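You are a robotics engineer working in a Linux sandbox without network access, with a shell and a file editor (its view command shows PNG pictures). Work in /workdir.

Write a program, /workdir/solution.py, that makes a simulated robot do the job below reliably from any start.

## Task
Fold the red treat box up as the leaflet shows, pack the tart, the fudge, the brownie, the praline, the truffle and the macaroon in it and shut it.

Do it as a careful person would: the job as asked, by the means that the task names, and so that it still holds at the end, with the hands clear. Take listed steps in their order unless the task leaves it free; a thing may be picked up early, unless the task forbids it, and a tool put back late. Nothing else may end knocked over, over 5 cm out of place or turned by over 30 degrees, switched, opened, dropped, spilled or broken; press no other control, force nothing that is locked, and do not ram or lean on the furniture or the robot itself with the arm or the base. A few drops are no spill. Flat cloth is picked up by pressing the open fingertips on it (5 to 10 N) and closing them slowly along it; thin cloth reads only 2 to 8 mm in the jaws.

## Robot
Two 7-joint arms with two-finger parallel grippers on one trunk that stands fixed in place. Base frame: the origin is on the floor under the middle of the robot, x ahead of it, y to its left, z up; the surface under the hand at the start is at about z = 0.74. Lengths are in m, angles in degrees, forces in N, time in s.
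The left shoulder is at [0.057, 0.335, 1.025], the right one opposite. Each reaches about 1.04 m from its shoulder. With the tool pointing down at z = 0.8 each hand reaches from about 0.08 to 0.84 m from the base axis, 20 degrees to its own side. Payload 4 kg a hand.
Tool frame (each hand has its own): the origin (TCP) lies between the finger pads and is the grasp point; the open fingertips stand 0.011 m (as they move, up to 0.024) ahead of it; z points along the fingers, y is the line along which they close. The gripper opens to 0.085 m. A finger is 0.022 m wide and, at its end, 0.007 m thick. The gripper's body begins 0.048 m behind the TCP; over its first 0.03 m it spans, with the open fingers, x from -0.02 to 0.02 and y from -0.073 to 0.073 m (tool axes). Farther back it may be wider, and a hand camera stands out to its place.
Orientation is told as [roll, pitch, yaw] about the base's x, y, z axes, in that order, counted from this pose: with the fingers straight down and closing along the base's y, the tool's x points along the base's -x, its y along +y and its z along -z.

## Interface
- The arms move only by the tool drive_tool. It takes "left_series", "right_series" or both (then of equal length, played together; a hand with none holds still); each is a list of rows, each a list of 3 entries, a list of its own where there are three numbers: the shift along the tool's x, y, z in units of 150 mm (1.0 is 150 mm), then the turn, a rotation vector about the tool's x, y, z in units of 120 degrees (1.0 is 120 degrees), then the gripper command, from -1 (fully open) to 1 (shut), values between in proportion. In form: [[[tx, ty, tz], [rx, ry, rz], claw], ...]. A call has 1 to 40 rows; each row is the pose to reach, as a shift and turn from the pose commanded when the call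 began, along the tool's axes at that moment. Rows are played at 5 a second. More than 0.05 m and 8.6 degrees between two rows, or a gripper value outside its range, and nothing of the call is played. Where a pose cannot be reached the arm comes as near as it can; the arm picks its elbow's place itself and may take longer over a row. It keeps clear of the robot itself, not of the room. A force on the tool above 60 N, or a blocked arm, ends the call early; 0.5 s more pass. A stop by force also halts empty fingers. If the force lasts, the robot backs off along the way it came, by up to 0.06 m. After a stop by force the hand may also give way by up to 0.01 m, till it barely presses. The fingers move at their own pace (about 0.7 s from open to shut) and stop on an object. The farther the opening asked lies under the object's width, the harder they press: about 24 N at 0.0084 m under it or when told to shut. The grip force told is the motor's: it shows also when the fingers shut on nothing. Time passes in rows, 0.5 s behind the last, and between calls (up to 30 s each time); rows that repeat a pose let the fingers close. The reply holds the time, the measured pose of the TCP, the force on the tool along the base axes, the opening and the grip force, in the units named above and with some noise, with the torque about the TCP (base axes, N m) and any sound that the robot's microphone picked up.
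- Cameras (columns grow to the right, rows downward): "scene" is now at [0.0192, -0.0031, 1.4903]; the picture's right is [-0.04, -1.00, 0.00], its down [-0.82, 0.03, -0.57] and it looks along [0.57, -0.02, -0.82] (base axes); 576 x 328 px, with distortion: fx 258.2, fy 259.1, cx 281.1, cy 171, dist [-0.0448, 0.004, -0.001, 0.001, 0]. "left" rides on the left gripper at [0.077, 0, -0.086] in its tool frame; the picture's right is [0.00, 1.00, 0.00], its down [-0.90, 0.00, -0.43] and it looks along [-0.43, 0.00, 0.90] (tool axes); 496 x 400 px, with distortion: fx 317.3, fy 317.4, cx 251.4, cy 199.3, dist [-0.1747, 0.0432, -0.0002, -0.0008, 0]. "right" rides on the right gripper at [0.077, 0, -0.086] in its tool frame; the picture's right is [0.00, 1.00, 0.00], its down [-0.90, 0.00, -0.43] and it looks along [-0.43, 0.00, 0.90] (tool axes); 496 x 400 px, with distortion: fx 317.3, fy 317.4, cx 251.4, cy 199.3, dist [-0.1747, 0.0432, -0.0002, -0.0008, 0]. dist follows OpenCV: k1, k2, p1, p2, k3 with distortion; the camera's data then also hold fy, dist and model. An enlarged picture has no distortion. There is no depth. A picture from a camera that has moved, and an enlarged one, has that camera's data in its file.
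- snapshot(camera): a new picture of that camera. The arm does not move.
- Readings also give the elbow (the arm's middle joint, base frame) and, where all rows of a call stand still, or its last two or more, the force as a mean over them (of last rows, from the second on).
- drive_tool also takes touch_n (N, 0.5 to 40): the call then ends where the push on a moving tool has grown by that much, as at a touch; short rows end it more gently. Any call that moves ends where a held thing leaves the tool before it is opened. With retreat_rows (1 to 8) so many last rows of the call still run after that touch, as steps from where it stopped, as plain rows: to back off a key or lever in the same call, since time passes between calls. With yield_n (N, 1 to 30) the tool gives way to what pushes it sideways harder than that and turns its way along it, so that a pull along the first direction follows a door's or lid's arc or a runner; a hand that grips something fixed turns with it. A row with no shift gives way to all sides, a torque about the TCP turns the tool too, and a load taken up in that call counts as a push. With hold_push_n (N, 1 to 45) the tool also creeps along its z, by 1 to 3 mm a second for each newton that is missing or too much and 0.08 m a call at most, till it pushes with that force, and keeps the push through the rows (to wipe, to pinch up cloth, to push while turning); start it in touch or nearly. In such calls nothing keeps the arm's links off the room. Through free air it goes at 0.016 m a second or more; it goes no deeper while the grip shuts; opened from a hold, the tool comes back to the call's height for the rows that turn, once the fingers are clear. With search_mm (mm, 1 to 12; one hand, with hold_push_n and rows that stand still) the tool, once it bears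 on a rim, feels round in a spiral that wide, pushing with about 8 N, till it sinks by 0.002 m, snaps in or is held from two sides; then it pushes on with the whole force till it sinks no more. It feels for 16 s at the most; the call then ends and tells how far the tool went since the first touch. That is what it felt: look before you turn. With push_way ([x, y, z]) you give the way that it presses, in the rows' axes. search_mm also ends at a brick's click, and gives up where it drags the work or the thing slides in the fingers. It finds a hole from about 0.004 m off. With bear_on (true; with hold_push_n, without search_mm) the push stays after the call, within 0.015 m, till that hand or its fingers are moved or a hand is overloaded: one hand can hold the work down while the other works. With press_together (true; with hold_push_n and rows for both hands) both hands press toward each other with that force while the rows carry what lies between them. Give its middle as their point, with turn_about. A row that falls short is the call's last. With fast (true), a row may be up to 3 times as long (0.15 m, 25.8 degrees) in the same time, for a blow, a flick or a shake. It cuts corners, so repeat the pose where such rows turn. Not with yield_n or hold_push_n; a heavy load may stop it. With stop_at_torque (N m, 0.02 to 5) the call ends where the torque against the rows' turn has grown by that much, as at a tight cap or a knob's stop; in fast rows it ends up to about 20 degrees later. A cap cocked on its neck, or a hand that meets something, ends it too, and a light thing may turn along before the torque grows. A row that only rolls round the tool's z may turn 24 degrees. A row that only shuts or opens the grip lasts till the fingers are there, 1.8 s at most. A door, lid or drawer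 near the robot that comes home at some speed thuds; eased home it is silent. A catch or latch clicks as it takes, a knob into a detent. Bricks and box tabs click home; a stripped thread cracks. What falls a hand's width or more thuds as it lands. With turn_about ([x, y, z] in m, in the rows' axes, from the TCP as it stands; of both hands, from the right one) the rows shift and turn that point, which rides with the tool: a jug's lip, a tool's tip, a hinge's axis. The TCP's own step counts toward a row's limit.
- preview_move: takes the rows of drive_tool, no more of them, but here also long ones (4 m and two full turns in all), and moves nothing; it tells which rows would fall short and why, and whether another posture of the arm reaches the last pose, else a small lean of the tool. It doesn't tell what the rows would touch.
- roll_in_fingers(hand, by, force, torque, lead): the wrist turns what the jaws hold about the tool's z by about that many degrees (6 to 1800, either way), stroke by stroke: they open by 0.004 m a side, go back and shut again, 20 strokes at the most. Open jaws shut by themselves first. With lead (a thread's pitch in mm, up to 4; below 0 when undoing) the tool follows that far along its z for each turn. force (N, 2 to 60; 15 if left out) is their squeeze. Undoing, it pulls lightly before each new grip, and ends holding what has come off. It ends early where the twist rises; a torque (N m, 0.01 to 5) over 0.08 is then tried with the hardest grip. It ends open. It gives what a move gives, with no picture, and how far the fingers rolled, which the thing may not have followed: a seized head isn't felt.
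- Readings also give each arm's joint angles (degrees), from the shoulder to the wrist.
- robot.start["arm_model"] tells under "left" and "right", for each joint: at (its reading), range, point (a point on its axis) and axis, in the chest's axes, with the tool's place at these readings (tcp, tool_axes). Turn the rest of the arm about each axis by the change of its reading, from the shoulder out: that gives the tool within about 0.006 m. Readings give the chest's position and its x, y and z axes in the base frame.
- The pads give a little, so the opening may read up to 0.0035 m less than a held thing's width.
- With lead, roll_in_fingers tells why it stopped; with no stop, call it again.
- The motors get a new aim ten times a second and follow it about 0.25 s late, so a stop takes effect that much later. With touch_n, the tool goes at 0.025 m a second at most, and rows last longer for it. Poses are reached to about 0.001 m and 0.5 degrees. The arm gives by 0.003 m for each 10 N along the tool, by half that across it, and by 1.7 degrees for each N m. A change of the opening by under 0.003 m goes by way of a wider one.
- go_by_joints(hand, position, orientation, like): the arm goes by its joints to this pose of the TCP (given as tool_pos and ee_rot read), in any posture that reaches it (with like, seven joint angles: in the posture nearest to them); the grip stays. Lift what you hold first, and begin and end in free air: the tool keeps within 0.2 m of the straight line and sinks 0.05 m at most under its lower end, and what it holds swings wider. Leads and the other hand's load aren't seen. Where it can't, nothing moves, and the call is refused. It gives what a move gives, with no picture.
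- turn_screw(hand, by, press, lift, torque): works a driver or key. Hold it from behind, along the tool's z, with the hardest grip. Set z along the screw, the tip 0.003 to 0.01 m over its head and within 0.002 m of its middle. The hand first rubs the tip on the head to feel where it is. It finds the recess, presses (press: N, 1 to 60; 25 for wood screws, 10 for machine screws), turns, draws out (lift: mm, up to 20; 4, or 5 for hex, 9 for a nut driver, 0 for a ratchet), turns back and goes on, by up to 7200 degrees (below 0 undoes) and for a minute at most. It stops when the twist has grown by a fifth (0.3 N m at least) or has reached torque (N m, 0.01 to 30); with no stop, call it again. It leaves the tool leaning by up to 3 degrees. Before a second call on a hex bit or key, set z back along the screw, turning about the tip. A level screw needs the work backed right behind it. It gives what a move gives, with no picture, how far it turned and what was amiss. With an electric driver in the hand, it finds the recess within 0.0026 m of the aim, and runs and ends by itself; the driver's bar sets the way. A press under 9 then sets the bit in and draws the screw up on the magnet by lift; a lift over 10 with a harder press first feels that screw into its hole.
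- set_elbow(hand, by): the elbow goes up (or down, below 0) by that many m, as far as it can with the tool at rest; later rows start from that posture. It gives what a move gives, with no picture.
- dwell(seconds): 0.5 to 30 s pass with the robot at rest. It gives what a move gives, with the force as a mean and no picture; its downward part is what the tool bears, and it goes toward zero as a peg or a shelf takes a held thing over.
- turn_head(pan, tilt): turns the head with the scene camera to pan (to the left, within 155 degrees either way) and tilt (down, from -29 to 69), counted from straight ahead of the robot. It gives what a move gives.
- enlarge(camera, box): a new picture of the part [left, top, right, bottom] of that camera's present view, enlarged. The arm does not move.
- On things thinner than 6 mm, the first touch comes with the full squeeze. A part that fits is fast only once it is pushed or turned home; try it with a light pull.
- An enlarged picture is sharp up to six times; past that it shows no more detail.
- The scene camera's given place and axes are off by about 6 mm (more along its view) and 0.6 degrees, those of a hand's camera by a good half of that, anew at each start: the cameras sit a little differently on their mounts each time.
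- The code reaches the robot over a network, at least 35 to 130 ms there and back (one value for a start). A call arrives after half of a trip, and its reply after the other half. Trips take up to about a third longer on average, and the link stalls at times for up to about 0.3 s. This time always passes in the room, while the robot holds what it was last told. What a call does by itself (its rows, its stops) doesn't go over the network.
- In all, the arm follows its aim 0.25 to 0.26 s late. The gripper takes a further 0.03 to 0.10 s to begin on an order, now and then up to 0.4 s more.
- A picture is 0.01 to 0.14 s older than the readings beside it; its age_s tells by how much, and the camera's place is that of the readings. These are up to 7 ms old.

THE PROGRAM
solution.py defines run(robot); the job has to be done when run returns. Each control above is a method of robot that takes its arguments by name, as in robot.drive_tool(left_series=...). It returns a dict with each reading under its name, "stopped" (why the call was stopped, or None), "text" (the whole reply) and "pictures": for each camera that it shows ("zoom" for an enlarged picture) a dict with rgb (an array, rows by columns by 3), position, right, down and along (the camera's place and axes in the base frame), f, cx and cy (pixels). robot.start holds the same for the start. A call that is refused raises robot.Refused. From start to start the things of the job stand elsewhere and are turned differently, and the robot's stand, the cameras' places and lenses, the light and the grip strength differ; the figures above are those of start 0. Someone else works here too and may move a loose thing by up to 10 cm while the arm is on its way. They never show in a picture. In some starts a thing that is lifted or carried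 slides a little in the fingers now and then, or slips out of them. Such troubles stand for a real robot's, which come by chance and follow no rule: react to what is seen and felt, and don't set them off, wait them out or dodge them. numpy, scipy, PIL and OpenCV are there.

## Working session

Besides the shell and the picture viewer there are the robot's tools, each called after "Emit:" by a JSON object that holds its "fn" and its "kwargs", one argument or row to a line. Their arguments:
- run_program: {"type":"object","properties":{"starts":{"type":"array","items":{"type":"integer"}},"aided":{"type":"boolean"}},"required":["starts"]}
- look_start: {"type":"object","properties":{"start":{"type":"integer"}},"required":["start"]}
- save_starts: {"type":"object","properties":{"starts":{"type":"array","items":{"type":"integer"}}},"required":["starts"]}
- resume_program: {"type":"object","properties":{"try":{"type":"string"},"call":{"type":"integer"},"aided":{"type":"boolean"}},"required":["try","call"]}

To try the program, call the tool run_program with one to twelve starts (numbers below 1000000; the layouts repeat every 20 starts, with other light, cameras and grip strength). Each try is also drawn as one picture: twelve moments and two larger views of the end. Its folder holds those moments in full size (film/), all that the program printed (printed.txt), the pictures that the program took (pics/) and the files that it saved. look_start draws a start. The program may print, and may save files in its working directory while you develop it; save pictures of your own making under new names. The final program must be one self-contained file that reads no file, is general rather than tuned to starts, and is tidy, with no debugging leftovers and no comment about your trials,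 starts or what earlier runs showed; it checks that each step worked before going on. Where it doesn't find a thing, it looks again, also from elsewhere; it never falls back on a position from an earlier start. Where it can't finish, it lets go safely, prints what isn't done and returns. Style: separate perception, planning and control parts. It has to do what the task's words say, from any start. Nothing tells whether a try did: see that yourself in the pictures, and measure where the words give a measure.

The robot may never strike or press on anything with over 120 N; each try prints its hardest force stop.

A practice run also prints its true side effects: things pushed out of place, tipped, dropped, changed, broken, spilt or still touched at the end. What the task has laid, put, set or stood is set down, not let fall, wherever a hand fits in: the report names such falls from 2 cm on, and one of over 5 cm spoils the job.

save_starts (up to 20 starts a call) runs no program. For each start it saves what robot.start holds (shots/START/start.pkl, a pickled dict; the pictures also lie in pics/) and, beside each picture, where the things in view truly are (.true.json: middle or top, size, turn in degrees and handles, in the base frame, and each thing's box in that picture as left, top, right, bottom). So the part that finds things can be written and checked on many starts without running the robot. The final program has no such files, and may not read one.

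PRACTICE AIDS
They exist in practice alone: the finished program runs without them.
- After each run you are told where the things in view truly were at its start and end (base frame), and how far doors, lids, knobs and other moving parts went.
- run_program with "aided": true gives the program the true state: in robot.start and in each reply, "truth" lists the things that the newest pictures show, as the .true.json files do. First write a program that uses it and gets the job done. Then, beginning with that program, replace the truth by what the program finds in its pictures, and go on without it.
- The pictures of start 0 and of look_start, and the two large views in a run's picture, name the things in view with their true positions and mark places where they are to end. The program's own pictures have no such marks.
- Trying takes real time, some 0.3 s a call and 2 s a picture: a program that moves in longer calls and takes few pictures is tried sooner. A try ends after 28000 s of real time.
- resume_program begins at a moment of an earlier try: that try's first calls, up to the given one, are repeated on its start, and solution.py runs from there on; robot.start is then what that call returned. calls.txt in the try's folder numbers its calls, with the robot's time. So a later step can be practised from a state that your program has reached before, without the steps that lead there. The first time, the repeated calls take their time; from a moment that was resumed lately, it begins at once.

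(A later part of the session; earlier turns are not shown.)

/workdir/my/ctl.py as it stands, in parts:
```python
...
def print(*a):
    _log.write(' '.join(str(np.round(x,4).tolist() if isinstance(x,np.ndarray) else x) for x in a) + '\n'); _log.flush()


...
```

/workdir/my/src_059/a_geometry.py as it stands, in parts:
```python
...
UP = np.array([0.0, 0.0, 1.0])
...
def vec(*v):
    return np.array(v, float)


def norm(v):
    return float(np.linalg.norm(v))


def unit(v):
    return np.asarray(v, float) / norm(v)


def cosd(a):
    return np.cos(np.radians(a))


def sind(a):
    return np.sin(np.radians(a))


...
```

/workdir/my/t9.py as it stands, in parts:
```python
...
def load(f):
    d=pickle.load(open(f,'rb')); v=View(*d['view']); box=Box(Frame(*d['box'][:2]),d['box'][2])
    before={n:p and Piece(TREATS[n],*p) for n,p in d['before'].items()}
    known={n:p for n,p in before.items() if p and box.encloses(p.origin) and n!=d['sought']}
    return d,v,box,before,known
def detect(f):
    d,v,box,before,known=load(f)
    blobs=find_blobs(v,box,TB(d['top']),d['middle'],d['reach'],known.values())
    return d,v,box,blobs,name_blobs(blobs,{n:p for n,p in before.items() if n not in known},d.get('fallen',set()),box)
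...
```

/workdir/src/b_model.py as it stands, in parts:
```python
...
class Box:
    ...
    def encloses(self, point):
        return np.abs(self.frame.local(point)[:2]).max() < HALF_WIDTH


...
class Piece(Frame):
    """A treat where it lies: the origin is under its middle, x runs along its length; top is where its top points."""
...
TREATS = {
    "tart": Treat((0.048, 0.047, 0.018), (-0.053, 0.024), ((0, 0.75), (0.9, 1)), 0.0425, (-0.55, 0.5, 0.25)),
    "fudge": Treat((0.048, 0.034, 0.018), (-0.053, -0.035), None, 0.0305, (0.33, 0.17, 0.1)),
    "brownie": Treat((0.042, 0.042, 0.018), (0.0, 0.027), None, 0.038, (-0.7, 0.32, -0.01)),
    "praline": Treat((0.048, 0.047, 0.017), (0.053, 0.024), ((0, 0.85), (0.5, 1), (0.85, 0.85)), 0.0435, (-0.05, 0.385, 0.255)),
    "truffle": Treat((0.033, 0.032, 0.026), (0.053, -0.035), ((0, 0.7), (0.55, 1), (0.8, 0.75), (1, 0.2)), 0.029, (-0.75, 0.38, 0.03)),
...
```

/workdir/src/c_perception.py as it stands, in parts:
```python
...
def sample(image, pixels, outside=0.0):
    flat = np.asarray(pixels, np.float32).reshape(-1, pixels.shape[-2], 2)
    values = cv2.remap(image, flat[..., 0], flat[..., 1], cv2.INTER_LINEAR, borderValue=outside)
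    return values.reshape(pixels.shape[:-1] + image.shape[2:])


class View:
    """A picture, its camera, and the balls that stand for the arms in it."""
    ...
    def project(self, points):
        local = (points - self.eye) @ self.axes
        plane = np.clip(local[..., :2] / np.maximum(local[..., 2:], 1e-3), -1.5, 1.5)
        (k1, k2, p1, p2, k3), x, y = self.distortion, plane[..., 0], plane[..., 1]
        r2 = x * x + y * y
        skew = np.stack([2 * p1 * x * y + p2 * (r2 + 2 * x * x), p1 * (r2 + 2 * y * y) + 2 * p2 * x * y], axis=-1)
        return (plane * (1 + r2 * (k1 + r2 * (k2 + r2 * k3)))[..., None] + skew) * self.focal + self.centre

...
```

```bash
cd /workdir; sed -n 380,700p src/f_job.py; cat src/dev.py; cat my/extra.py
```

```text
        self.move("right", self.frame.pose([0.1, -0.35, 0.1]))
        self.fold_up("flap", 0, 0, 143, 77)

    def lift_by_flap(self):
        """Raise the lid by its flap for a while, so that it stays off the table."""
        frame = self.frame
        self.move("right", *self.way_to("right", holding_flap(frame, 0, 0.04, -0.04)), holding_flap(frame, 0, 0.04))
        self.move("right", *[holding_flap(frame, 0, 0)] * 3)
        if not self.move("right", *[holding_flap(frame, rise, 0) for rise in np.linspace(10, 60, 6)]):
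            self.hands.call("dwell", seconds=3)
            self.move("right", *[holding_flap(frame, rise, 0) for rise in (50, 40, 30)])
        self.move("right", *[holding_flap(frame, 30, 0.04)] * 3, holding_flap(frame, 30, 0.04, -0.02))
        self.move("right", frame.pose([0, -0.33, 0.18], 135), behind_lid(frame, 0.12))
        self.survey({"back wall": (0, 40), "lid": (-20, 20), "flap": (60, 100)}, "right")

    def raise_back(self):
        """Lift the lid until a finger fits under it, then push it up till the back wall stands."""
        self.let_go("left")
        self.hold("left", (0, 0.02), (0, 15))
        self.bear("left", (0, -2), most=25.0)
        for _ in range(3):
            if self.lid_rise() < 9:
                self.lift_by_flap()
        if self.lid_rise() < 9:
            raise Failure("the lid does not come off the table")
        self.get_behind_lid(0.12)
        self.move("right", self.frame.pose([0, -0.365, 0.02], 90, (0, -LID_LEAN)), *[under_lid_end(self.frame, rise) for rise in (9, 16)])
        self.push_back_wall()
        self.hands.call("dwell", seconds=5)
        self.move("right", *against_back_wall(self.frame)[-2::-1], behind_lid(self.frame, 0.06))
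        self.survey({"back wall": (10, 80), "lid": (-25, 30)}, "right")
        if self.box.angles["back wall"] < 20:
            raise Failure("the back wall does not stay raised")
        self.let_go("left")

    def push_back_wall(self):
        """Push on the wall itself: a push on the lid may bend the lid's fold instead."""
        against = against_back_wall(self.frame)
        self.move("right", *down_behind_lid(self.frame), *against)
        self.hands.settle("right", against[-1], limit=12.0)

    def get_behind_lid(self, height):
        now = self.frame.local(self.hands.aim["right"].tip)[2]
        self.move("right", behind_lid(self.frame, min(now, 0.15)), behind_lid(self.frame, height))

    def lid_rise(self):
        """How steeply the lid's end is seen from the foot of the back wall."""
        end = self.frame.local(self.box.point("lid", [0, FLAP_FOLD, CARD / 2]))
        return np.degrees(np.arctan2(end[2] - CARD / 2, -HALF_DEPTH - end[1]))

    # ---------------------------------------------------------------- packing

    def note_treats(self, view, middle, reach, sought):
        """Bring the treats up to date from a view; tell whether it shows the sought one."""
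        known = {name: piece for name, piece in self.packed().items() if name != sought}
        expected = {name: piece for name, piece in self.treats.items() if name not in known}
        seen = name_blobs(find_blobs(view, self.box, self.table, middle, reach, known.values()), expected, self.fallen, self.box)
        if ROLLER in seen and ROLLER in self.fallen and not self.box.encloses(seen[ROLLER].origin):
            seen[ROLLER].top = find_top(view, seen[ROLLER])
        self.treats.update(seen)
        return sought in seen

    def look_from(self, hand, point, height):
        """A hand's view from above a point; the fingers stand open, out of the way."""
        spot = Frame([*point[:2], self.frame.origin[2]], 0)
        self.travel(hand, spot.pose([0, 0, height], lean=lean_in_reach(hand, spot, [0, 0, height]), opening=MAX_OPENING))
        return self.eyes.snap(hand)

    def search_for(self, name):
        """Look over both halves of the table for a treat, from ever other places."""
        for hand, spot in (("left", REST["left"]), ("left", (0.33, 0.08)), ("left", self.frame.origin), ("left", (0.6, 0.05)),
                           ("left", (0.6, 0.3)), ("right", (0.62, -0.3)), ("right", (0.45, -0.55))):
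            from_hand = self.look_from(hand, spot, 0.25)
            if hand == "right":
                self.travel(hand, self.rest_pose(hand))
            self.eyes.snap("scene")
            for middle in (vec(0.54, 0.15, self.frame.origin[2]), vec(0.54, -0.45, self.frame.origin[2])):
                from_head = self.eyes.zoom(middle + [(x, y, 0) for x in (-0.32, 0.32) for y in (-0.33, 0.33)])
                if any(self.note_treats(view, middle, 0.4, name) for view in (from_head, from_hand)):
                    return True
        self.fallen.add(name)
        return False

    def plan_transfer(self, hand, name, kind=Transfer):
        others = [piece for other, piece in self.treats.items() if piece and other != name]
        return min((kind(hand, pitches, name, self.treats[name], self.frame, self.table, others) for pitches in kind.PITCHES),
                   key=lambda transfer: transfer.cost)

    def is_settled(self, transfer):
        """Whether a treat lies in the box as it should, or where the jaws cannot get round it."""
        piece = self.packed().get(transfer.name)
        if piece and lies_clear(piece, self.frame):
            return norm(transfer.slot.origin - piece.origin) < 0.012 or transfer.gap < 0.001 or len(self.packed()) == len(TREATS)
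        return bool(piece) and transfer.gap < -0.002

    def approach(self, transfer):
        """Hover over a treat and look at it from close by; tell whether it is there."""
        hand, name, last = transfer.hand, transfer.name, self.treats[transfer.name].origin
        self.travel(hand, gripping(transfer.grasp, transfer.pitch, MAX_OPENING).at_height(self.frame.origin[2] + OVER_WALLS))
        self.survey()
        if not (self.note_treats(self.eyes.snap(hand), last, 0.17, name)
                or self.note_treats(self.look_from(hand, last + vec(0.03, 0, 0), 0.18), last, 0.2, name)):
            self.treats[name] = None
            return False
        return norm(self.treats[name].origin - last) < 0.03

    def pick(self, transfer):
        """Close the jaws on a treat just until they feel it; tell whether they hold it."""
        hands, hand, treat = self.hands, transfer.hand, transfer.treat
        around = gripping(transfer.grasp, transfer.pitch, transfer.span + TAKING_PLAY)
        self.move(hand, self.raised(around), around.moved(UP * 0.07))
        hands.touch(hand, around.tip - hands.aim[hand].tip)
        if norm(hands.aim[hand].tip - around.tip) < 0.004:
            for opening in treat.grips(transfer.span):
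                self.move(hand, *[around.opened(opening)] * 4)
                if hands.holds(hand, 0.9):
                    break
            if hands.holds(hand) and (hands.width(hand) < transfer.span + 0.005 or not treat.is_upright):
                return True
            self.move(hand, around, around)
        self.move(hand, self.raised(hands.aim[hand]))
        return False

    def set_down(self, hand, place, pitch, highest=0.012):
        """Lower the held treat till it meets something; tell whether that is no higher over the place, or it is gone."""
        hands = self.hands
        down = gripping(place, pitch, hands.aim[hand].opening)
        hands.touch(hand, down.tip - UP * 0.004 - hands.aim[hand].tip)
        return hands.aim[hand].tip[2] < down.tip[2] + highest or not hands.holds(hand)

    def carry_in(self, transfer):
        """Bring the held treat down in its slot, unless it slips away; where something is in the way, seek other room."""
        hand, start, taken = transfer.hand, transfer.grasp, []
        for highest in (0.012, 0.012, 0.012, 0.048 - transfer.treat.height):
            if self.move(hand, *transfer.carrying(self.frame, start, self.hands.aim[hand].opening)):
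                return
            before = self.frame
            self.survey()
            if norm(self.frame.origin - before.origin) < 0.005:
                if self.set_down(hand, transfer.slot, transfer.last_pitch, highest):
                    return
                taken.append(transfer.slot)
            self.move(hand, self.raised(self.hands.aim[hand]))
            start, (_, transfer.slot) = transfer.slot, transfer.find_slot(self.frame, [*self.packed().values(), *taken])
        raise Failure("there is no room in the box")

    def put(self, transfer):
        """Set the held treat down in its slot or, failing that, back where it was."""
        hands, hand, name = self.hands, transfer.hand, transfer.name
        self.treats[name] = None
        try:
            self.carry_in(transfer)
        except Failure:
            self.travel(hand, self.raised(gripping(transfer.grasp, transfer.pitch, hands.aim[hand].opening)))
            self.set_down(hand, transfer.grasp, transfer.pitch)
            raise
        pose = hands.aim[hand]
        self.released[name] = Piece(transfer.treat, [*pose.tip[:2], transfer.slot.origin[2]], transfer.slot.yaw)
        if hands.holds(hand):
            self.treats[name] = self.released[name]
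        else:
            self.fallen.add(name)
        self.move(hand, *[pose.opened(max(transfer.span, hands.width(hand)) + LEAVING_PLAY)] * 3)

    def check_in_box(self, view, name):
        if not self.note_treats(view, self.frame.origin, 0.17, name):
            self.treats[name] = None

    def set_upright(self, hand, name):
        """Turn a treat that has rolled over back towards upright, where there is room; tell whether that was tried."""
        if self.treats[name].top[2] > cosd(45) or self.rightings >= MOST_RIGHTINGS:
            return False
        righting = self.plan_transfer(hand, name, Righting)
        if righting.cost > 60:
            return False
        self.rightings += 1
        try:
            if self.pick(righting):
                self.put(righting)
        except Failure:
            self.withdraw()
        return True

    def fetch(self, transfer):
        """One try at bringing a treat to its slot."""
        if self.approach(transfer) and not self.set_upright(transfer.hand, transfer.name):
            transfer = self.plan_transfer(transfer.hand, transfer.name)
            if not self.is_settled(transfer) and transfer.gap > WALL_IN_JAWS and self.pick(transfer):
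                self.put(transfer)
                self.check_in_box(self.look_from(transfer.hand, self.frame.origin, 0.135), transfer.name)

    def pack_treat(self, name):
        for _ in range(8 + MOST_RIGHTINGS):
            if not self.treats[name] and not self.search_for(name):
                if name in self.released and self.box.encloses(self.released[name].origin):
                    print("The %s left the hand within the box, but is not made out there or anywhere else." % name)
                    self.treats[name] = self.released[name]
                return
            transfer = self.plan_transfer("left", name)
            if self.is_settled(transfer):
                return
            other = self.plan_transfer("right", name) if transfer.cost > 30 else transfer
            if other.cost < transfer.cost - 20:
                self.travel("left", self.rest_pose("left"))
                self.fetch(other)
                self.travel("right", self.rest_pose("right"))
            else:
                self.fetch(transfer)

    def pack(self):
        for name in TREATS:
            self.pack_treat(name)
        self.survey()
        view = self.look_from("left", self.frame.origin, 0.135)
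        for name in self.packed():
            self.check_in_box(view, name)
        for name in TREATS:
            if name not in self.packed():
                self.pack_treat(name)
        if len(self.packed()) < len(TREATS):
            raise Failure("not in the box: " + ", ".join(name for name in TREATS if name not in self.packed()))
        self.move("left", self.hands.aim["left"].opened(0.0))

    # ---------------------------------------------------------------- shutting

    def swing_lid_over(self):
        """Swing the lid till its wings are in. The finger must not rub up a straight lid: that tips the box."""
        frame = self.frame
        self.get_behind_lid(0.06)
        if self.box.angles["lid"] < 13:
            up = [under_lid_end(frame, rise) for rise in (22, 30, 38, 48, 58)]
            up += [on_lid(frame, *stage) for stage in ((65, 0.158), (75, 0.158), (85, 0.158), (95, 0.14), (105, 0.11), (115, 0.085))]
            radii = (0.075, 0.07, 0.06, 0.055, 0.05, 0.05)
        else:
            self.push_back_wall()
            up = [on_lid(frame, *stage) for stage in ((88, 0.005), (102, 0.025), (112, 0.025))]
            radii = (0.025, 0.025, 0.025, 0.03, 0.05, 0.05)
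        self.move("right", *up)
        if self.move("right", *[on_lid(frame, *stage) for stage in zip((124, 133, 142, 150, 158, 158), radii)], touch_n=16.0):
            raise Failure("the lid's wings catch on the sides")

    def bring_lid_in(self):
        """The right hand turns the lid; the left one keeps the box from sliding and tucks the flap in."""
        frame = self.frame

        def left(y, z, lean):
            return frame.pose([0, y, z], lean=(0, lean))

        self.travel("left", left(0.125, 0.075, 30))
        self.move("left", left(0.114, 0.04, 30), left(0.1055, 0.04, 30))
        self.swing_lid_over()
        self.move("left", left(0.128, 0.045, 25), left(0.1235, 0.066, 25), *[left(y, 0.066, 25) for y in (0.1035, 0.0935, 0.0855, 0.0855)])
        self.move("right", *[on_lid(frame, swing, 0.05) for swing in (164, 164, 168, 168, 172, 172)], slack=0.025)
        self.move("left", left(0.0985, 0.068, 25), left(0.16, 0.08, 25))
        self.move("right", *[on_lid(frame, swing, 0.05) for swing in (176, 179, 182, 182)], slack=0.025)

    def shut_lid(self):
        """Bring the lid home and keep it pressed until its folds have set."""
        self.survey({"back wall": (10, 95), "lid": (-25, 95)} if self.box.angles["lid"] < 70 else None)
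        if self.box.angles["lid"] < 70:
            self.bring_lid_in()
        else:
            self.move("right", *self.way_to("right", on_lid(self.frame, 168, 0.12), 0.13), slack=0.025)
        self.move("right", *[self.hands.aim["right"]] * 10, push=-UP * 10, bear_on=True)
        self.hands.call("dwell", seconds=8)
        self.let_go("right")
        self.withdraw()
        self.box = self.box.folded({name: 90.0 for name in with_offspring(["back wall"]) + ["near back ear", "far back ear"]})
        self.hands.call("dwell", seconds=3)
        self.survey()
        self.box = self.box.folded({"back wall": 90.0, "lid": 91.0, "flap": 90.0})
        beyond = red_beyond(self.eyes.zoom_on(self.box), self.box)
        log('NOTE red beyond', beyond * 1e6)
        if beyond > SHUT_WITHIN:
            raise Failure("the lid does not stay shut")


LID_FOLDS = {"back wall": (0, 95), "lid": (-25, 95), "flap": (50, 110)}
STEPS = [  # what is to be done, how, and the folds (by their names' endings) that a failed try may leave at any angle
    ("find the flat box", Job.find_blank, {}),
    ("draw it into reach", Job.slide_blank, {}),
    ("fold up the sides", Job.fold_sides, {"side": (0, 110), "ear": (-40, 15)}),
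    ("turn the ears in", Job.fold_ears, {"side": (70, 100), "ear": (-40, 130)}),
    ("fold the front wall up and over the ears", Job.fold_front, {"front wall": (0, 95)}),
    ("fold up the lid's wings and flap", Job.fold_wings, {"wing": (0, 110), "flap": (0, 110)}),
    ("raise the back wall", Job.raise_back, LID_FOLDS),
    ("pack the treats", Job.pack, {}),
    ("shut the lid", Job.shut_lid, LID_FOLDS)]


def run(robot):
    job = Job(robot)
    for number, (_, step, folds) in enumerate(STEPS):
        try:
            job.attempt(step, folds)
        except Failure as failure:
            print("Stopped: %s. Not done: %s." % (failure, "; ".join(text for text, _, _ in STEPS[number:])))
            return
    print("The box is folded, packed and shut.")
# ---------------- dev only
import pickle, traceback, time as _time
_log = open('log.txt', 'w')
def log(*a):
    _log.write(' '.join(str(np.round(x,4).tolist() if isinstance(x,np.ndarray) else x) for x in a) + '\n'); _log.flush()
SH={'right side':'near side','left side':'far side','right front ear':'near front ear','left front ear':'far front ear','right back ear':'near back ear','left back ear':'far back ear','right lid wing':'near wing','left lid wing':'far wing','lid flap':'flap'}
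def ab(n): return n if ' ' not in n else ''.join(w[0] for w in n.split()) + ('g' if 'wing' in n else '')
def T_of(r): return {SH.get(n,n):t for t in r.get('truth',[]) or [] for n in [t['name'].replace('red treat box ','').replace('red treat ','')]}
def fmt(v,k=1): return ','.join(f'{x*k:.0f}' for x in v)
class Proxy:
    def __init__(s, robot, n=0): s.r, s.n, s.start, s.Refused, s.truth = robot, n, robot.start, robot.Refused, T_of(robot.start); s.fresh = dict(s.truth)
    def __getattr__(s, name):
        def f(**k):
            r = getattr(s.r, name)(**k); s.n += 1
            if name in ('snapshot', 'enlarge'): s.fresh.update(T_of(r))
            else: s.fresh = T_of(r)
            s.truth.update(T_of(r))
            return r
        return f
def install(J, P):
    H = J.hands; count = [0]
    def state(tag):
        f = J.frame; T = P.fresh
        hs = ' '.join(f"{h[0].upper()}({fmt(f.local(H.aim[h].tip),1000)})F({fmt(H.force(h)@f.axes)})" + (f"w{H.width(h)*1000:.1f}g{H.reply[h+'_grip_force']:.0f}" if H.width(h) > .002 else '') for h in SHOULDER)
        an = ' '.join(f"{ab(k)}={t['now']:.0f}" for k, t in sorted(T.items()) if 'now' in t and abs(t['now']) > 1)
        b = f"box({fmt(f.local(T['box']['centre'])[:2],1000)},{wrap(T['box']['yaw']-180-f.yaw):.0f})" if 'box' in T else ''
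        extra = [l for l in H.reply['text'].split('\n') if l and not l.startswith(('time', 'left', 'right', 'chest', 'head'))]
        log(f"  {tag} #{P.n} t{H.reply['time']:.0f} {hs} | {an} {b}", *extra)
    def wrapm(name):
        old = getattr(H, name)
        def f(*a, **k):
            import inspect
            tag = next((x.function for x in inspect.stack(0)[1:] if x.function not in ('move', 'f', 'w', 'fork', 'ease_off', '<listcomp>', '<dictcomp>')), '?')
            try: return old(*a, **k)
            finally: state(tag)
        setattr(H, name, f)
    for n in ('move', 'call', 'swing'): wrapm(n)
    old = J.eyes.survey; snaps = []
    for n in ('snap', 'zoom'):
        def mk(o):
            def w(*a, **k):
                v = o(*a, **k); snaps.append(v); return v
            return w
        setattr(J.eyes, n, mk(getattr(J.eyes, n)))
    def survey(box, search, hands=()):
        snaps.clear(); t = _time.process_time(); new = None
        try:
            new = old(box, search, hands); return new
        finally:
            count[0] += 1; T = P.fresh
            pk = lambda b: (b.frame.origin, b.frame.yaw, b.angles)
            pickle.dump(dict(views=[(v.camera, v.picture, v.arms, J.eyes.errors[v.camera]) for v in snaps], box=pk(box), new=new and pk(new), search=search, truth=T, wide=(J.eyes.wide.picture, J.eyes.errors['scene'])), open(f'sv{count[0]:02d}.pkl', 'wb'))
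            if new:
                f = new.frame
                an = ' '.join(f"{ab(k)}={a:.0f}" + (f"/{T[k]['now']:.0f}" if k in T and abs(T[k]['now'] - a) > 2 else '' if k in T else '?') for k, a in sorted(new.angles.items()) if abs(a) > 1 or k in search or abs(T.get(k, {}).get('now', 0)) > 2)
                b = f"err({fmt(f.local(T['box']['centre'])[:2],1000)},{wrap(T['box']['yaw']-180-f.yaw):.1f})" if 'box' in T else ''
                m = agreement(snaps, new, list(PANELS))
                log(f"SV{count[0]} #{P.n} moved({fmt(box.frame.local(f.origin)[:2],1000)},{f.yaw-box.frame.yaw:.1f}) {b} {an} ag {m.mean():.2f}/{len(m)} pics {len(snaps)} cpu {_time.process_time()-t:.1f}")
    J.eyes.survey = survey
    note = J.note_treats
    def note_treats(view, middle, reach, sought):
        before = dict(J.treats); t = _time.process_time(); ok = note(view, middle, reach, sought); T = P.fresh; count[0] += 1
        pk = lambda f: f and (f.origin, f.yaw)
        pickle.dump(dict(view=(view.camera, view.picture, view.arms, J.eyes.errors[view.camera]), box=(J.frame.origin, J.frame.yaw, J.box.angles), middle=middle, reach=reach, sought=sought, fallen=set(J.fallen), before={n: pk(p) for n, p in before.items()}, truth=dict(P.truth), top=J.table.top), open(f'tr{count[0]:02d}.pkl', 'wb'))
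        def one(n, p):
            if n not in P.truth: return n[:4] + '?'
            e = J.frame.local(p.origin) - J.frame.local(P.truth[n]['centre'])
            return f"{n[:4]}{'' if p.treat.is_upright else '^' if p.treat.height == TREATS[n].height else '|'}({fmt(e[:2],1000)}" + ('' if TREATS[n].is_round else f",{wrap(p.yaw - P.truth[n]['yaw'], 90):.0f}") + ')'
        log(f"TR{count[0]} #{P.n} {view.camera} {sought}={ok} err", ' '.join(one(n, p) for n, p in J.treats.items() if p is not before[n]), f"true({fmt(J.frame.local(P.truth[sought]['centre']),1000) if sought in P.truth else ''}) tilt {P.truth.get(sought, {}).get('tilt', 0)} cpu {_time.process_time()-t:.1f}")
        return ok
    J.note_treats = note_treats
    pick = J.pick
    def pick_(tr):
        log(f"NOTE pick {tr.name} {tr.hand} cost {tr.cost:.0f} span {tr.span*1000:.0f} pitch {tr.pitch}>{tr.last_pitch} top ({fmt(J.treats[tr.name].top,100)}) yaw {tr.grasp.yaw:.0f} gap {tr.gap*1000:.0f} at ({fmt(tr.grasp.origin[:2],1000)}) slot ({fmt(J.frame.local(tr.slot.origin)[:2],1000)},{tr.slot.yaw-J.frame.yaw:.0f})"); return pick(tr)
    J.pick = pick_
    J.state = state
def dev_run(robot, steps, resume=None):
    P = Proxy(robot, resume['n'] if resume else 0); J = Job(P); install(J, P); H = J.hands
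    where = lambda e: ' '.join([repr(e)[:120], ' <- '.join(f'{f.name}:{f.lineno}' for f in traceback.extract_tb(e.__traceback__)[::-1] if f.name not in ('f', 'move', 'w', 'logged', 'dev_run')), 'J', fmt(H.reply['left_joint angles']), fmt(H.reply['right_joint angles'])])
    if resume:
        J.eyes.errors = {c: np.array(e) for c, e in resume['errors'].items()}
        J.box = Box(Frame(*resume['frame']), resume['angles']); J.eyes.snap('scene')
        H.clicks = 2 * (J.box.angles['inner wall'] > 80)
        for h, (ax, op) in resume.get('aim', {}).items(): H.aim[h] = Pose(H.measured(h, op).tip, np.array(ax), op)
        for n, p in resume.get('treats', {}).items(): J.treats[n] = p and Piece(TREATS[n], *p)
        J.table = Table(J.eyes.wide, J.box)
        if 'table' in resume:
            import zlib, base64
            J.table.top, J.table.free = pickle.loads(zlib.decompress(base64.b64decode(resume['table'])))
    try:
        for s in steps + ['END']:
            r = H.reply
            log('STEP', s if isinstance(s, str) else s.__name__, '#%d' % P.n, 't%.0f' % r['time'], 'at', fmt(J.frame.origin, 1000), '%.1f' % J.frame.yaw, 'J', fmt(r['left_joint angles']), fmt(r['right_joint angles']))
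            open('states.txt', 'a').write(repr(dict(step=s if isinstance(s, str) else s.__name__, n=P.n, errors={c: e.tolist() for c, e in J.eyes.errors.items()}, frame=(J.frame.origin.tolist(), J.frame.yaw), angles={k: float(a) for k, a in J.box.angles.items()}, aim={h: (H.aim[h].axes.tolist(), float(H.aim[h].opening)) for h in SHOULDER}, treats={n: p and (p.origin.tolist(), p.yaw) for n, p in J.treats.items()}, **(dict(table=__import__('base64').b64encode(__import__('zlib').compress(pickle.dumps((J.table.top, J.table.free))))) if J.table else {}))) + '\n')
            if s == 'END': continue
            if not isinstance(s, str): s(J); continue
            def logged(job):
                try: getattr(Job, s)(job)
                except Failure as e:
                    log('FAIL try', where(e)); raise
            J.attempt(logged, next(f for _, m, f in STEPS if m.__name__ == s))
        log('DONE t%.0f' % H.reply['time'], 'at', fmt(J.frame.origin, 1000), '%.1f' % J.frame.yaw)
    except Exception as e:
        log('FAIL end', where(e))


def drill(J):
    H = J.hands; rng = np.random.default_rng(int(H.reply['time'] * 1000)); name = 'truffle'; P = H.robot
    def close_look():
        for _ in range(4):
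            if not J.treats[name] and not J.search_for(name): raise Failure('lost')
            if J.approach(J.plan_transfer('left', name)): return
        raise Failure('no close look')
    close_look()
    while H.reply['time'] < 520:
        for _ in range(1 + (rng.random() < 0.4)):
            others = [p for o, p in J.treats.items() if p and o != name]
            pc = J.treats[name]; a = rng.uniform(0, 360)
            pc.top = vec(cosd(a), sind(a), 0) if pc.top[2] > .7 else -pc.top
            tr = J.plan_transfer('left', name, Righting)
            log('NOTE tumble')
            if J.pick(tr):
                way = tr.carrying(J.frame, tr.grasp, H.aim['left'].opening); p = way[-1].moved(-UP * rng.uniform(0, .02))
                p = Pose(p.tip, turn(p.axes[:, 1], 0) @ p.axes, p.opening)
                J.move('left', *way, p, p.opened(.06), p.opened(.06), p.opened(.06), slack=.05)
                J.treats[name] = tr.slot
            J.fallen.add(name); close_look()
        J.rightings = 0; t0 = P.truth[name].get('tilt', 0); seq = [t0]
        while J.set_upright('left', name):
            close_look(); seq.append(P.truth[name].get('tilt', 0))
        log('RESULT', seq, 'seen %.0f' % np.degrees(np.arccos(J.treats[name].top[2])), 'at', fmt(J.treats[name].origin, 1000))
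```

```bash
cd /workdir; cat /tmp/t28.py; echo ------; cat my/t24.py; echo -----; cat my/lib.py | head -50; ls runs | tail -15
```

```text
import sys; sys.argv=['x']
exec(open('my/t9.py').read())
ims=[];rows=[]
for r in ('060_start0','060_start1','060_start8','060_start9','060_start7','060_start4','060_start12','060_start3'):
  import glob
  for f in sorted(glob.glob(f'runs/{r}/tr*.pkl'),key=lambda f:int(f.split('/tr')[1][:-4])):
    d,v,box,blobs,got=detect(f); T=d['truth']['truffle']
    if v.camera=='scene' or 'truffle' not in got or not d['fallen']: continue
    p=got['truffle']; a=find_top(v,p); est=np.degrees(np.arccos(a[2])); rows.append((T.get('tilt',0),est))
    if abs(est-T.get('tilt',0))>28:
        m=p.origin+UP*.014; c=v.project(m); S=3; x0,y0=(c-45).astype(int); print(f,T.get('tilt',0),round(est))
        if min(x0,y0)<0: continue
        im=cv2.resize(v.picture['rgb'][y0:y0+90,x0:x0+90],None,fx=S,fy=S,interpolation=cv2.INTER_CUBIC)
        q=lambda w:tuple(int(t) for t in (v.project(w)-(x0,y0)+.5)*S)
        cv2.line(im,q(m),q(m+a*.02),(0,255,255),1); cv2.circle(im,q(m),2,(255,255,0),-1); cv2.putText(im,'%d/%.0f'%(T.get('tilt',0),est),(4,16),0,.5,(255,255,255)); ims.append(im)
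print(len(rows)); montage(ims[:10],5)
------
import sys; A=sys.argv[1:]; sys.argv=['x']
exec(open('my/t9.py').read())
import glob
k=np.arange(600)+.5; z=1-2*k/600; WAYS=np.stack([np.sqrt(1-z*z)*np.cos(k*2.39996),np.sqrt(1-z*z)*np.sin(k*2.39996),z],1)
def dome_way(view,piece,lo=-.73,hi=.08):
    middle=piece.origin+UP*.014
    facing=WAYS[WAYS@unit(view.eye-middle)>.35]
    red=sample(view.redness,view.project(middle+facing*.0165))>.26
    along=WAYS@facing.T
    sc=(((along>lo)&(along<hi))==red).mean(axis=1)
    return WAYS[sc.argmax()],sc.max(),red.mean()
ims=[]
for r in sorted(sum((glob.glob('runs/'+a) for a in A),[])):
    for f in sorted(glob.glob(r+'/tr*.pkl'),key=lambda f:int(f.split('/tr')[1][:-4]))[:110]:
        d=pickle.load(open(f,'rb'))
        if d['sought']!='truffle' or d['view'][0]=='scene' or 'truffle' not in d['truth']: continue
        T=d['truth']['truffle']
        box=Box(Frame(*d['box'][:2]))
        if box.encloses(T['centre']): continue
        d['fallen']={'truffle'}
        v=View(*d['view']); box=Box(Frame(*d['box'][:2]),d['box'][2])
        blobs=find_blobs(v,box,TB(d['top']),vec(*T['centre']),.1,[])
        got=name_blobs(blobs,{'truffle':None},{'truffle'},box)
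        if 'truffle' not in got or norm((got['truffle'].origin-T['centre'])[:2])>.02: continue
        p=got['truffle']; a,s,rs=dome_way(v,p)
        print(f[5:],'true tilt',T.get('tilt',0),'up' if p.treat.is_upright else '^','tilt %.0f head %.0f score %.2f red %.2f'%(np.degrees(np.arccos(a[2])),np.degrees(np.arctan2(a[1],a[0])),s,rs))
        m=p.origin+UP*.014; c=v.project(m); S=4; x0,y0=(c-35).astype(int)
        if min(x0,y0)<0: continue
        im=cv2.resize(v.picture['rgb'][y0:y0+70,x0:x0+70],None,fx=S,fy=S,interpolation=cv2.INTER_CUBIC)
        q=lambda w:tuple(int(t) for t in (v.project(w)-(x0,y0)+.5)*S)
        cv2.line(im,q(m),q(m+a*.02),(0,255,255),1); cv2.circle(im,q(m),2,(255,255,0),-1); cv2.putText(im,'%d/%.0f'%(T.get('tilt',0),np.degrees(np.arccos(a[2]))),(4,16),0,.5,(255,255,255))
        ims.append((T.get('tilt',0),im))
ims.sort(key=lambda x:-x[0]); montage([i for _,i in ims[:15]],5)
-----
import numpy as np, json, time, pickle
from scipy.spatial.transform import Rotation as Rot, Slerp
R0=np.diag([-1.,1.,-1.])
def rpy2R(r): return Rot.from_euler('xyz',r,degrees=True).as_matrix()@R0
def R2rpy(R): return Rot.from_matrix(R@R0).as_euler('xyz',degrees=True)
def rot(axis,deg): 
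    a=np.array(axis,float); return Rot.from_rotvec(a/np.linalg.norm(a)*np.radians(deg)).as_matrix()
def claw(w): return float(np.clip(1-2*w/0.085,-1,1))
class Bot:
    def __init__(s,robot):
        s.r=robot; s.last=robot.start; s.cmd={}; s.g={}
        for h in ('left','right'):
            s.sync(h); s.g[h]=claw(s.last[h+'_gripper_width']) if s.last[h+'_gripper_width']>0.004 else 1.0
    def meas(s,h): return np.array(s.last[h+'_tool_pos']),rpy2R(s.last[h+'_ee_rot'])
    def sync(s,h): s.cmd[h]=s.meas(h)
    def F(s,h): return np.array(s.last[h+'_force'])
    def joints(s,h,p,R,like=None):
        kw={} if like is None else dict(like=like)
        s.last=s.r.go_by_joints(hand=h,position=[float(v) for v in p],orientation=[float(v) for v in R2rpy(R)],**kw); s.sync(h); return s.last
    def dense(s,h,way,step=0.03,ang=8.0):
        p,R=s.cmd[h]; g=s.g[h]; out=[]
        for w in way:
            q=p if w[0] is None else np.array(w[0],float); Q=R if w[1] is None else w[1]; gg=g if len(w)<3 or w[2] is None else w[2]
            rv=Rot.from_matrix(R.T@Q).as_rotvec()
            n=max(1,int(np.ceil(max(np.linalg.norm(q-p)/step,np.degrees(np.linalg.norm(rv))/ang)-1e-9)))
            for i in range(1,n+1):
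                t=i/n; out.append((p+(q-p)*t,R@Rot.from_rotvec(rv*t).as_matrix(),g+(gg-g)*t))
            p,R,g=q,Q,gg
        return out
    def rows(s,h,poses):
        p,R=s.cmd[h]
        return [[[float(v) for v in R.T@(q-p)/0.15],[float(v) for v in np.degrees(Rot.from_matrix(R.T@Q).as_rotvec())/120],float(g)] for q,Q,g in poses]
    def go(s,left=None,right=None,step=0.03,ang=8.0,**kw):
        P={h:s.dense(h,w,step,ang) for h,w in (('left',left),('right',right)) if w}
        n=max(len(v) for v in P.values())
        for h in P: P[h]+= [P[h][-1]]*(n-len(P[h]))
        for i in range(0,n,40):
            a={h+'_series':s.rows(h,P[h][i:i+40]) for h in P}
            s.last=s.r.drive_tool(**a,**kw)
            for h in P:
                q,Q,g=P[h][i:i+40][-1]; s.cmd[h]=(q,Q); s.g[h]=g
            extra=[l for l in s.last['text'].split('\n') if not l.startswith(('time','left','right','chest','head','stopped in row'))]
            if extra: print('NOTE',extra)
            if s.last['stopped']:
                if 'touch_n' not in kw: print('STOPPED',s.last['stopped'])
                for h in P: s.sync(h)
                break
            if not kw:
                for h in P:
                    e=np.linalg.norm(s.meas(h)[0]-s.cmd[h][0])
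059_start45
059_start46
059_start47
059_start48
059_start49
059_start50
059_start51
060_start0
060_start1
060_start12
060_start3
060_start4
060_start7
060_start8
060_start9
```

```bash
cd /workdir; mv my/extra.py my/extra_drill.py; cat my/t9.py; python3 /tmp/t28.py
```

```text
__name__='x'
exec(open('my/tp.py').read())
np.set_printoptions(suppress=True,linewidth=200)
class TB(Table):
    def __init__(s,top):
        s.top=top; s.plan=Plan.__new__(Plan); s.plan.low=vec(.1,-.95); s.plan.pixel=.005
import os; V=os.environ.get("V")
def load(f):
    d=pickle.load(open(f,'rb')); v=View(*d['view']); box=Box(Frame(*d['box'][:2]),d['box'][2])
    before={n:p and Piece(TREATS[n],*p) for n,p in d['before'].items()}
    known={n:p for n,p in before.items() if p and box.encloses(p.origin) and n!=d['sought']}
    return d,v,box,before,known
def detect(f):
    d,v,box,before,known=load(f)
    blobs=find_blobs(v,box,TB(d['top']),d['middle'],d['reach'],known.values())
    return d,v,box,blobs,name_blobs(blobs,{n:p for n,p in before.items() if n not in known},d.get('fallen',set()),box)
def show(f):
    d,v,box,blobs,got=detect(f)
    im=v.picture['rgb'].copy()
    for b in blobs:
        o=b.outline[:,0]/1000; o=np.c_[o,np.full(len(o),b.plan.height)]
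        cv2.polylines(im,[np.round(v.project(o)).astype(np.int32)],True,(0,255,255),1)
        if V: print(f[-8:],np.round(b.middle[:2],3),b.tint.round(2),' '.join(f'{n[:4]} {b.as_treat(t,box)[0]:.1f}' for n,t in TREATS.items()))
    print(f[-9:],d['sought'],' '.join(f"{n[:4]}{np.round((p.origin-d['truth'][n]['centre'])[:2]*1000)}"+('' if TREATS[n].is_round else f"{wrap(p.yaw-d['truth'][n]['yaw'],90):.0f}") for n,p in got.items()))
    for n,t in TREATS.items():
        if n in d['truth']:
            cv2.circle(im,tuple(int(x) for x in v.project(vec(*d['truth'][n]['centre']))),2,(255,0,255),-1)
    return im
if len(sys.argv)>2 and sys.argv[0].endswith('t9.py'):
    montage([show(f'runs/{sys.argv[1]}/tr{int(k):02d}.pkl') for k in sys.argv[2:]],2)
runs/060_start1/tr06.pkl 180 48
runs/060_start8/tr17.pkl 151 67
runs/060_start8/tr22.pkl 151 74
runs/060_start8/tr42.pkl 180 38
runs/060_start8/tr44.pkl 150 52
runs/060_start8/tr47.pkl 150 63
runs/060_start8/tr67.pkl 180 48
runs/060_start9/tr12.pkl 71 22
runs/060_start12/tr30.pkl 150 63
runs/060_start12/tr32.pkl 150 64
runs/060_start3/tr16.pkl 0 30
161
```

View /workdir/my/m1.png

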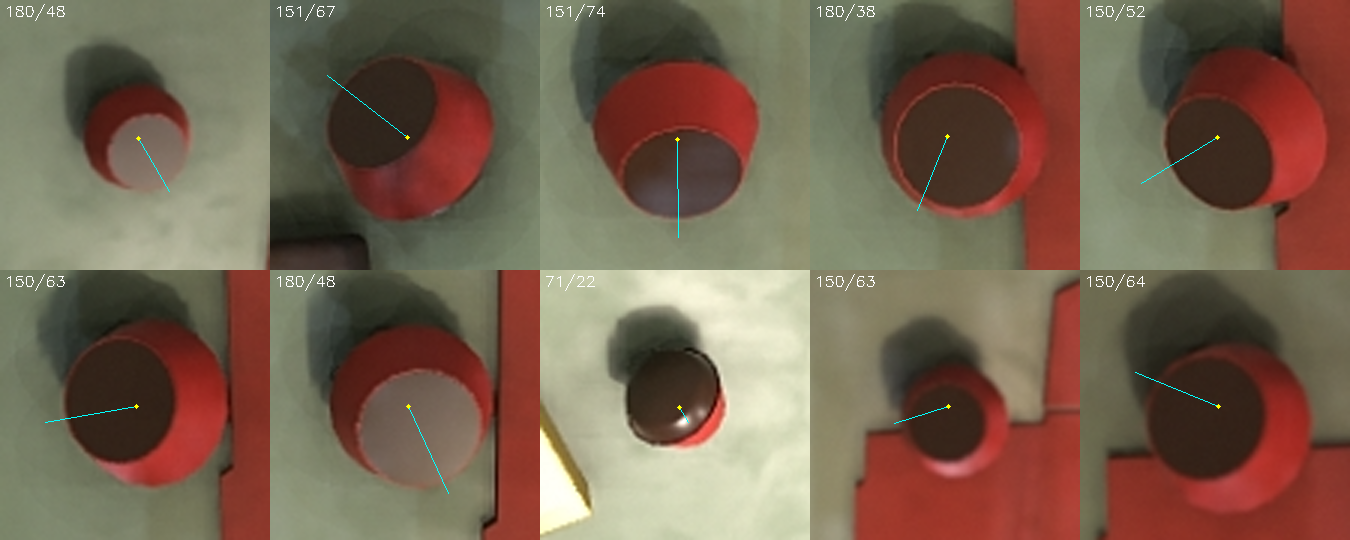

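```bash
cd /workdir; cat my/tp.py; cat > my/t29.py <<'EOF'
import sys; sys.argv=['x']
exec(open('my/t9.py').read())
import glob, os, time
SKIN=[(0.003,-0.013,180,0),(0.0068,-0.013,180,0),(0.0105,-0.013,180,0),(0.0132,-0.0107,106,1),(0.0145,-0.006,106,1),(0.0158,-0.001,106,1),(0.0152,0.004,65,0),(0.012,0.0085,45,0),(0.007,0.0118,25,0)]
def find_top2(view,piece,sh=0.002,mid=0.014):
    radius,height,slope,red,around=np.array([(*ring,a) for ring in SKIN for a in range(0,360,20)]).T
    skin=np.stack([radius*cosd(around),radius*sind(around),height],axis=1)
    normals=np.stack([sind(slope)*cosd(around),sind(slope)*sind(around),cosd(slope)],axis=1)
    poses=Rotation.from_euler("yz",np.stack([np.degrees(np.arccos(np.linspace(1,-1,500))),np.arange(500)*137.5],axis=1),degrees=True).as_matrix()
    middle=piece.origin+UP*mid
    weight=radius*np.maximum(normals@poses.transpose(0,2,1)@unit(view.eye-middle)-0.15,0)
    pixels=view.project(middle+skin@poses.transpose(0,2,1))
    px=sh*view.focal[0]/norm(view.eye-middle)
    sc=np.max([np.average((sample(view.redness,pixels+vec(x,y)*px)>0.26)==red,axis=1,weights=weight) for x in (-1,0,1) for y in (-1,0,1)],axis=0)
    return poses[sc.argmax(),:,2]
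if not os.path.exists('/tmp/top.pkl'):
  data=[]
  for r in sorted(glob.glob('runs/060_*')+glob.glob('runs/059_start4[45]')+glob.glob('runs/058_*')+glob.glob('runs/057_*')+glob.glob('runs/056_*')):
    for f in sorted(glob.glob(f'{r}/tr*.pkl'),key=lambda f:int(f.split('/tr')[1][:-4]))[:110]:
      d=pickle.load(open(f,'rb'))
      if d['sought']!='truffle' or 'truffle' not in d['truth'] or d['view'][0]=='scene' or not d.get('fallen'): continue
      d,v,box,blobs,got=detect(f); T=d['truth']['truffle']
      if 'truffle' not in got or box.encloses(got['truffle'].origin) or norm((got['truffle'].origin-T['centre'])[:2])>.02: continue
      data.append((f,d['view'],got['truffle'].origin,T))
  pickle.dump(data,open('/tmp/top.pkl','wb'))
data=pickle.load(open('/tmp/top.pkl','rb')); print(len(data))
views=[(View(*v),Piece(TREATS['truffle'],o,0),T.get('tilt',0),f) for f,v,o,T in data]
for nm,fn in (('ball',find_top),('s0',lambda v,p:find_top2(v,p,0)),('s1',lambda v,p:find_top2(v,p,.001)),('s2',find_top2)):
    t=time.time(); e=np.array([(t0,np.degrees(np.arccos(fn(v,p)[2]))) for v,p,t0,f in views]); d=np.abs(e[:,0]-e[:,1])
    print(nm,'med %.1f p90 %.1f >28: %d'%(np.median(d),np.percentile(d,90),(d>28).sum()),'upright max',e[e[:,0]<15,1].max().round(),'tumbled min',e[e[:,0]>50,1].min().round(),'%.2fs'%((time.time()-t)/len(e)),[(int(a),int(b)) for a,b in e[d>28]])
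EOF
python3 my/t29.py
```

```text
import pickle,sys,time
exec(open('src/a_geometry.py').read()+open('src/b_model.py').read()+open('src/c_perception.py').read())
from PIL import Image
def T_of(t): return {x['name'].replace('red treat box ','').replace('red treat ',''):x for x in t}
def draw(view,box,names=None,scale=1):
    im=cv2.resize(view.picture['rgb'],None,fx=scale,fy=scale,interpolation=cv2.INTER_CUBIC)
    e=Edges(view,box,names or list(PANELS)); a=e.agreement()
    for p,g in zip(e.pixels,a): cv2.circle(im,tuple(int(x) for x in np.round(((p+.5)*scale-.5)*8)),8,(0,255,255) if g>.5 else (0,0,255),-1,cv2.LINE_AA,3)
    return im
def montage(ims,c=3,name='my/m1.png'):
    w=max(i.shape[1] for i in ims);h=max(i.shape[0] for i in ims)
    W=Image.new('RGB',(w*min(c,len(ims)),h*((len(ims)+c-1)//c)))
    for i,im in enumerate(ims): W.paste(Image.fromarray(im),(i%c*w,i//c*h))
    W.save(name)
if __name__=='__main__':
    allv=[]
    for s in (0,7):
        data=pickle.load(open(f'runs/038_start{s}/views.pkl','rb'))
        b=T_of(data[0][2])['box']; true=Frame([*b['centre'][:2],.74],b['yaw']%360-180)
        views=[View(c,p,[],np.zeros(6)) for c,p,t,tp in data[1:]]
        errors={}; t=time.time()
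        box=fit_box(views,Box(true),list(PANELS),errors=errors,reaches=(.02,.012,.008,.004,.002,.002))
        print(s,round(time.time()-t,1),np.round(true.local(box.frame.origin)*1000,1),round(box.frame.yaw-true.yaw,2))
        for c,e in errors.items(): print('  ',c,np.round(e[:3]*1000,1),np.round(e[3:],2))
        for v in views:
            e=Edges(v,box,list(PANELS)); n=len(e); a=e.agreement().mean(); e.find(.003); m=e.misses(box); print('    ',v.camera,n,len(e),round(a,2),np.round([np.median(m),np.median(np.abs(m))],2))
        allv.append((views,box))
    pickle.dump([([(v.camera,v.picture,v.eye,v.axes) for v in vs],(b.frame.origin,b.frame.yaw)) for vs,b in allv],open('my/cal.pkl','wb'))
    montage([draw(v,allv[0][1]) for v in allv[0][0][:6]])
174
ball med 9.4 p90 20.0 >28: 11 upright max 30.0 tumbled min 22.0 0.00s [(180, 48), (150, 62), (150, 63), (0, 29), (151, 66), (151, 73), (180, 38), (150, 52), (150, 62), (180, 48), (71, 21)]
s0 med 5.1 p90 23.7 >28: 15 upright max 29.0 tumbled min 37.0 0.01s [(71, 134), (71, 142), (71, 145), (71, 137), (71, 141), (71, 140), (150, 61), (150, 62), (71, 139), (0, 29), (71, 142), (150, 54), (71, 138), (71, 36), (71, 141)]
s1 med 3.6 p90 11.7 >28: 6 upright max 19.0 tumbled min 37.0 0.01s [(71, 138), (71, 145), (71, 146), (150, 61), (150, 54), (71, 36)]
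s2 med 2.5 p90 10.7 >28: 2 upright max 11.0 tumbled min 44.0 0.01s [(150, 57), (150, 43)]
```

```bash
cd /workdir; sed -i 's/def find_top2(view,piece,sh=0.002,mid=0.014):/def find_top2(view,piece,sh=0.002,mid=0.014,G=(-1,0,1)):/; s/for x in (-1,0,1) for y in (-1,0,1)\]/for x in G for y in G]/' my/t29.py
sed -i "s/^for nm,fn in .*/for nm,fn in (('s2',find_top2),('s2.5',lambda v,p:find_top2(v,p,.0025)),('5x1.5',lambda v,p:find_top2(v,p,.0015,G=(-2,-1,0,1,2))),('5x2',lambda v,p:find_top2(v,p,.002,G=(-2,-1,0,1,2)))):/" my/t29.py; python3 my/t29.py
```

```text
174
s2 med 2.5 p90 10.7 >28: 2 upright max 11.0 tumbled min 44.0 0.02s [(150, 57), (150, 43)]
s2.5 med 2.1 p90 11.5 >28: 1 upright max 11.0 tumbled min 44.0 0.02s [(150, 51)]
5x1.5 med 3.6 p90 13.4 >28: 2 upright max 11.0 tumbled min 41.0 0.03s [(150, 40), (150, 43)]
5x2 med 6.9 p90 16.1 >28: 2 upright max 11.0 tumbled min 37.0 0.03s [(71, 36), (150, 40)]
```

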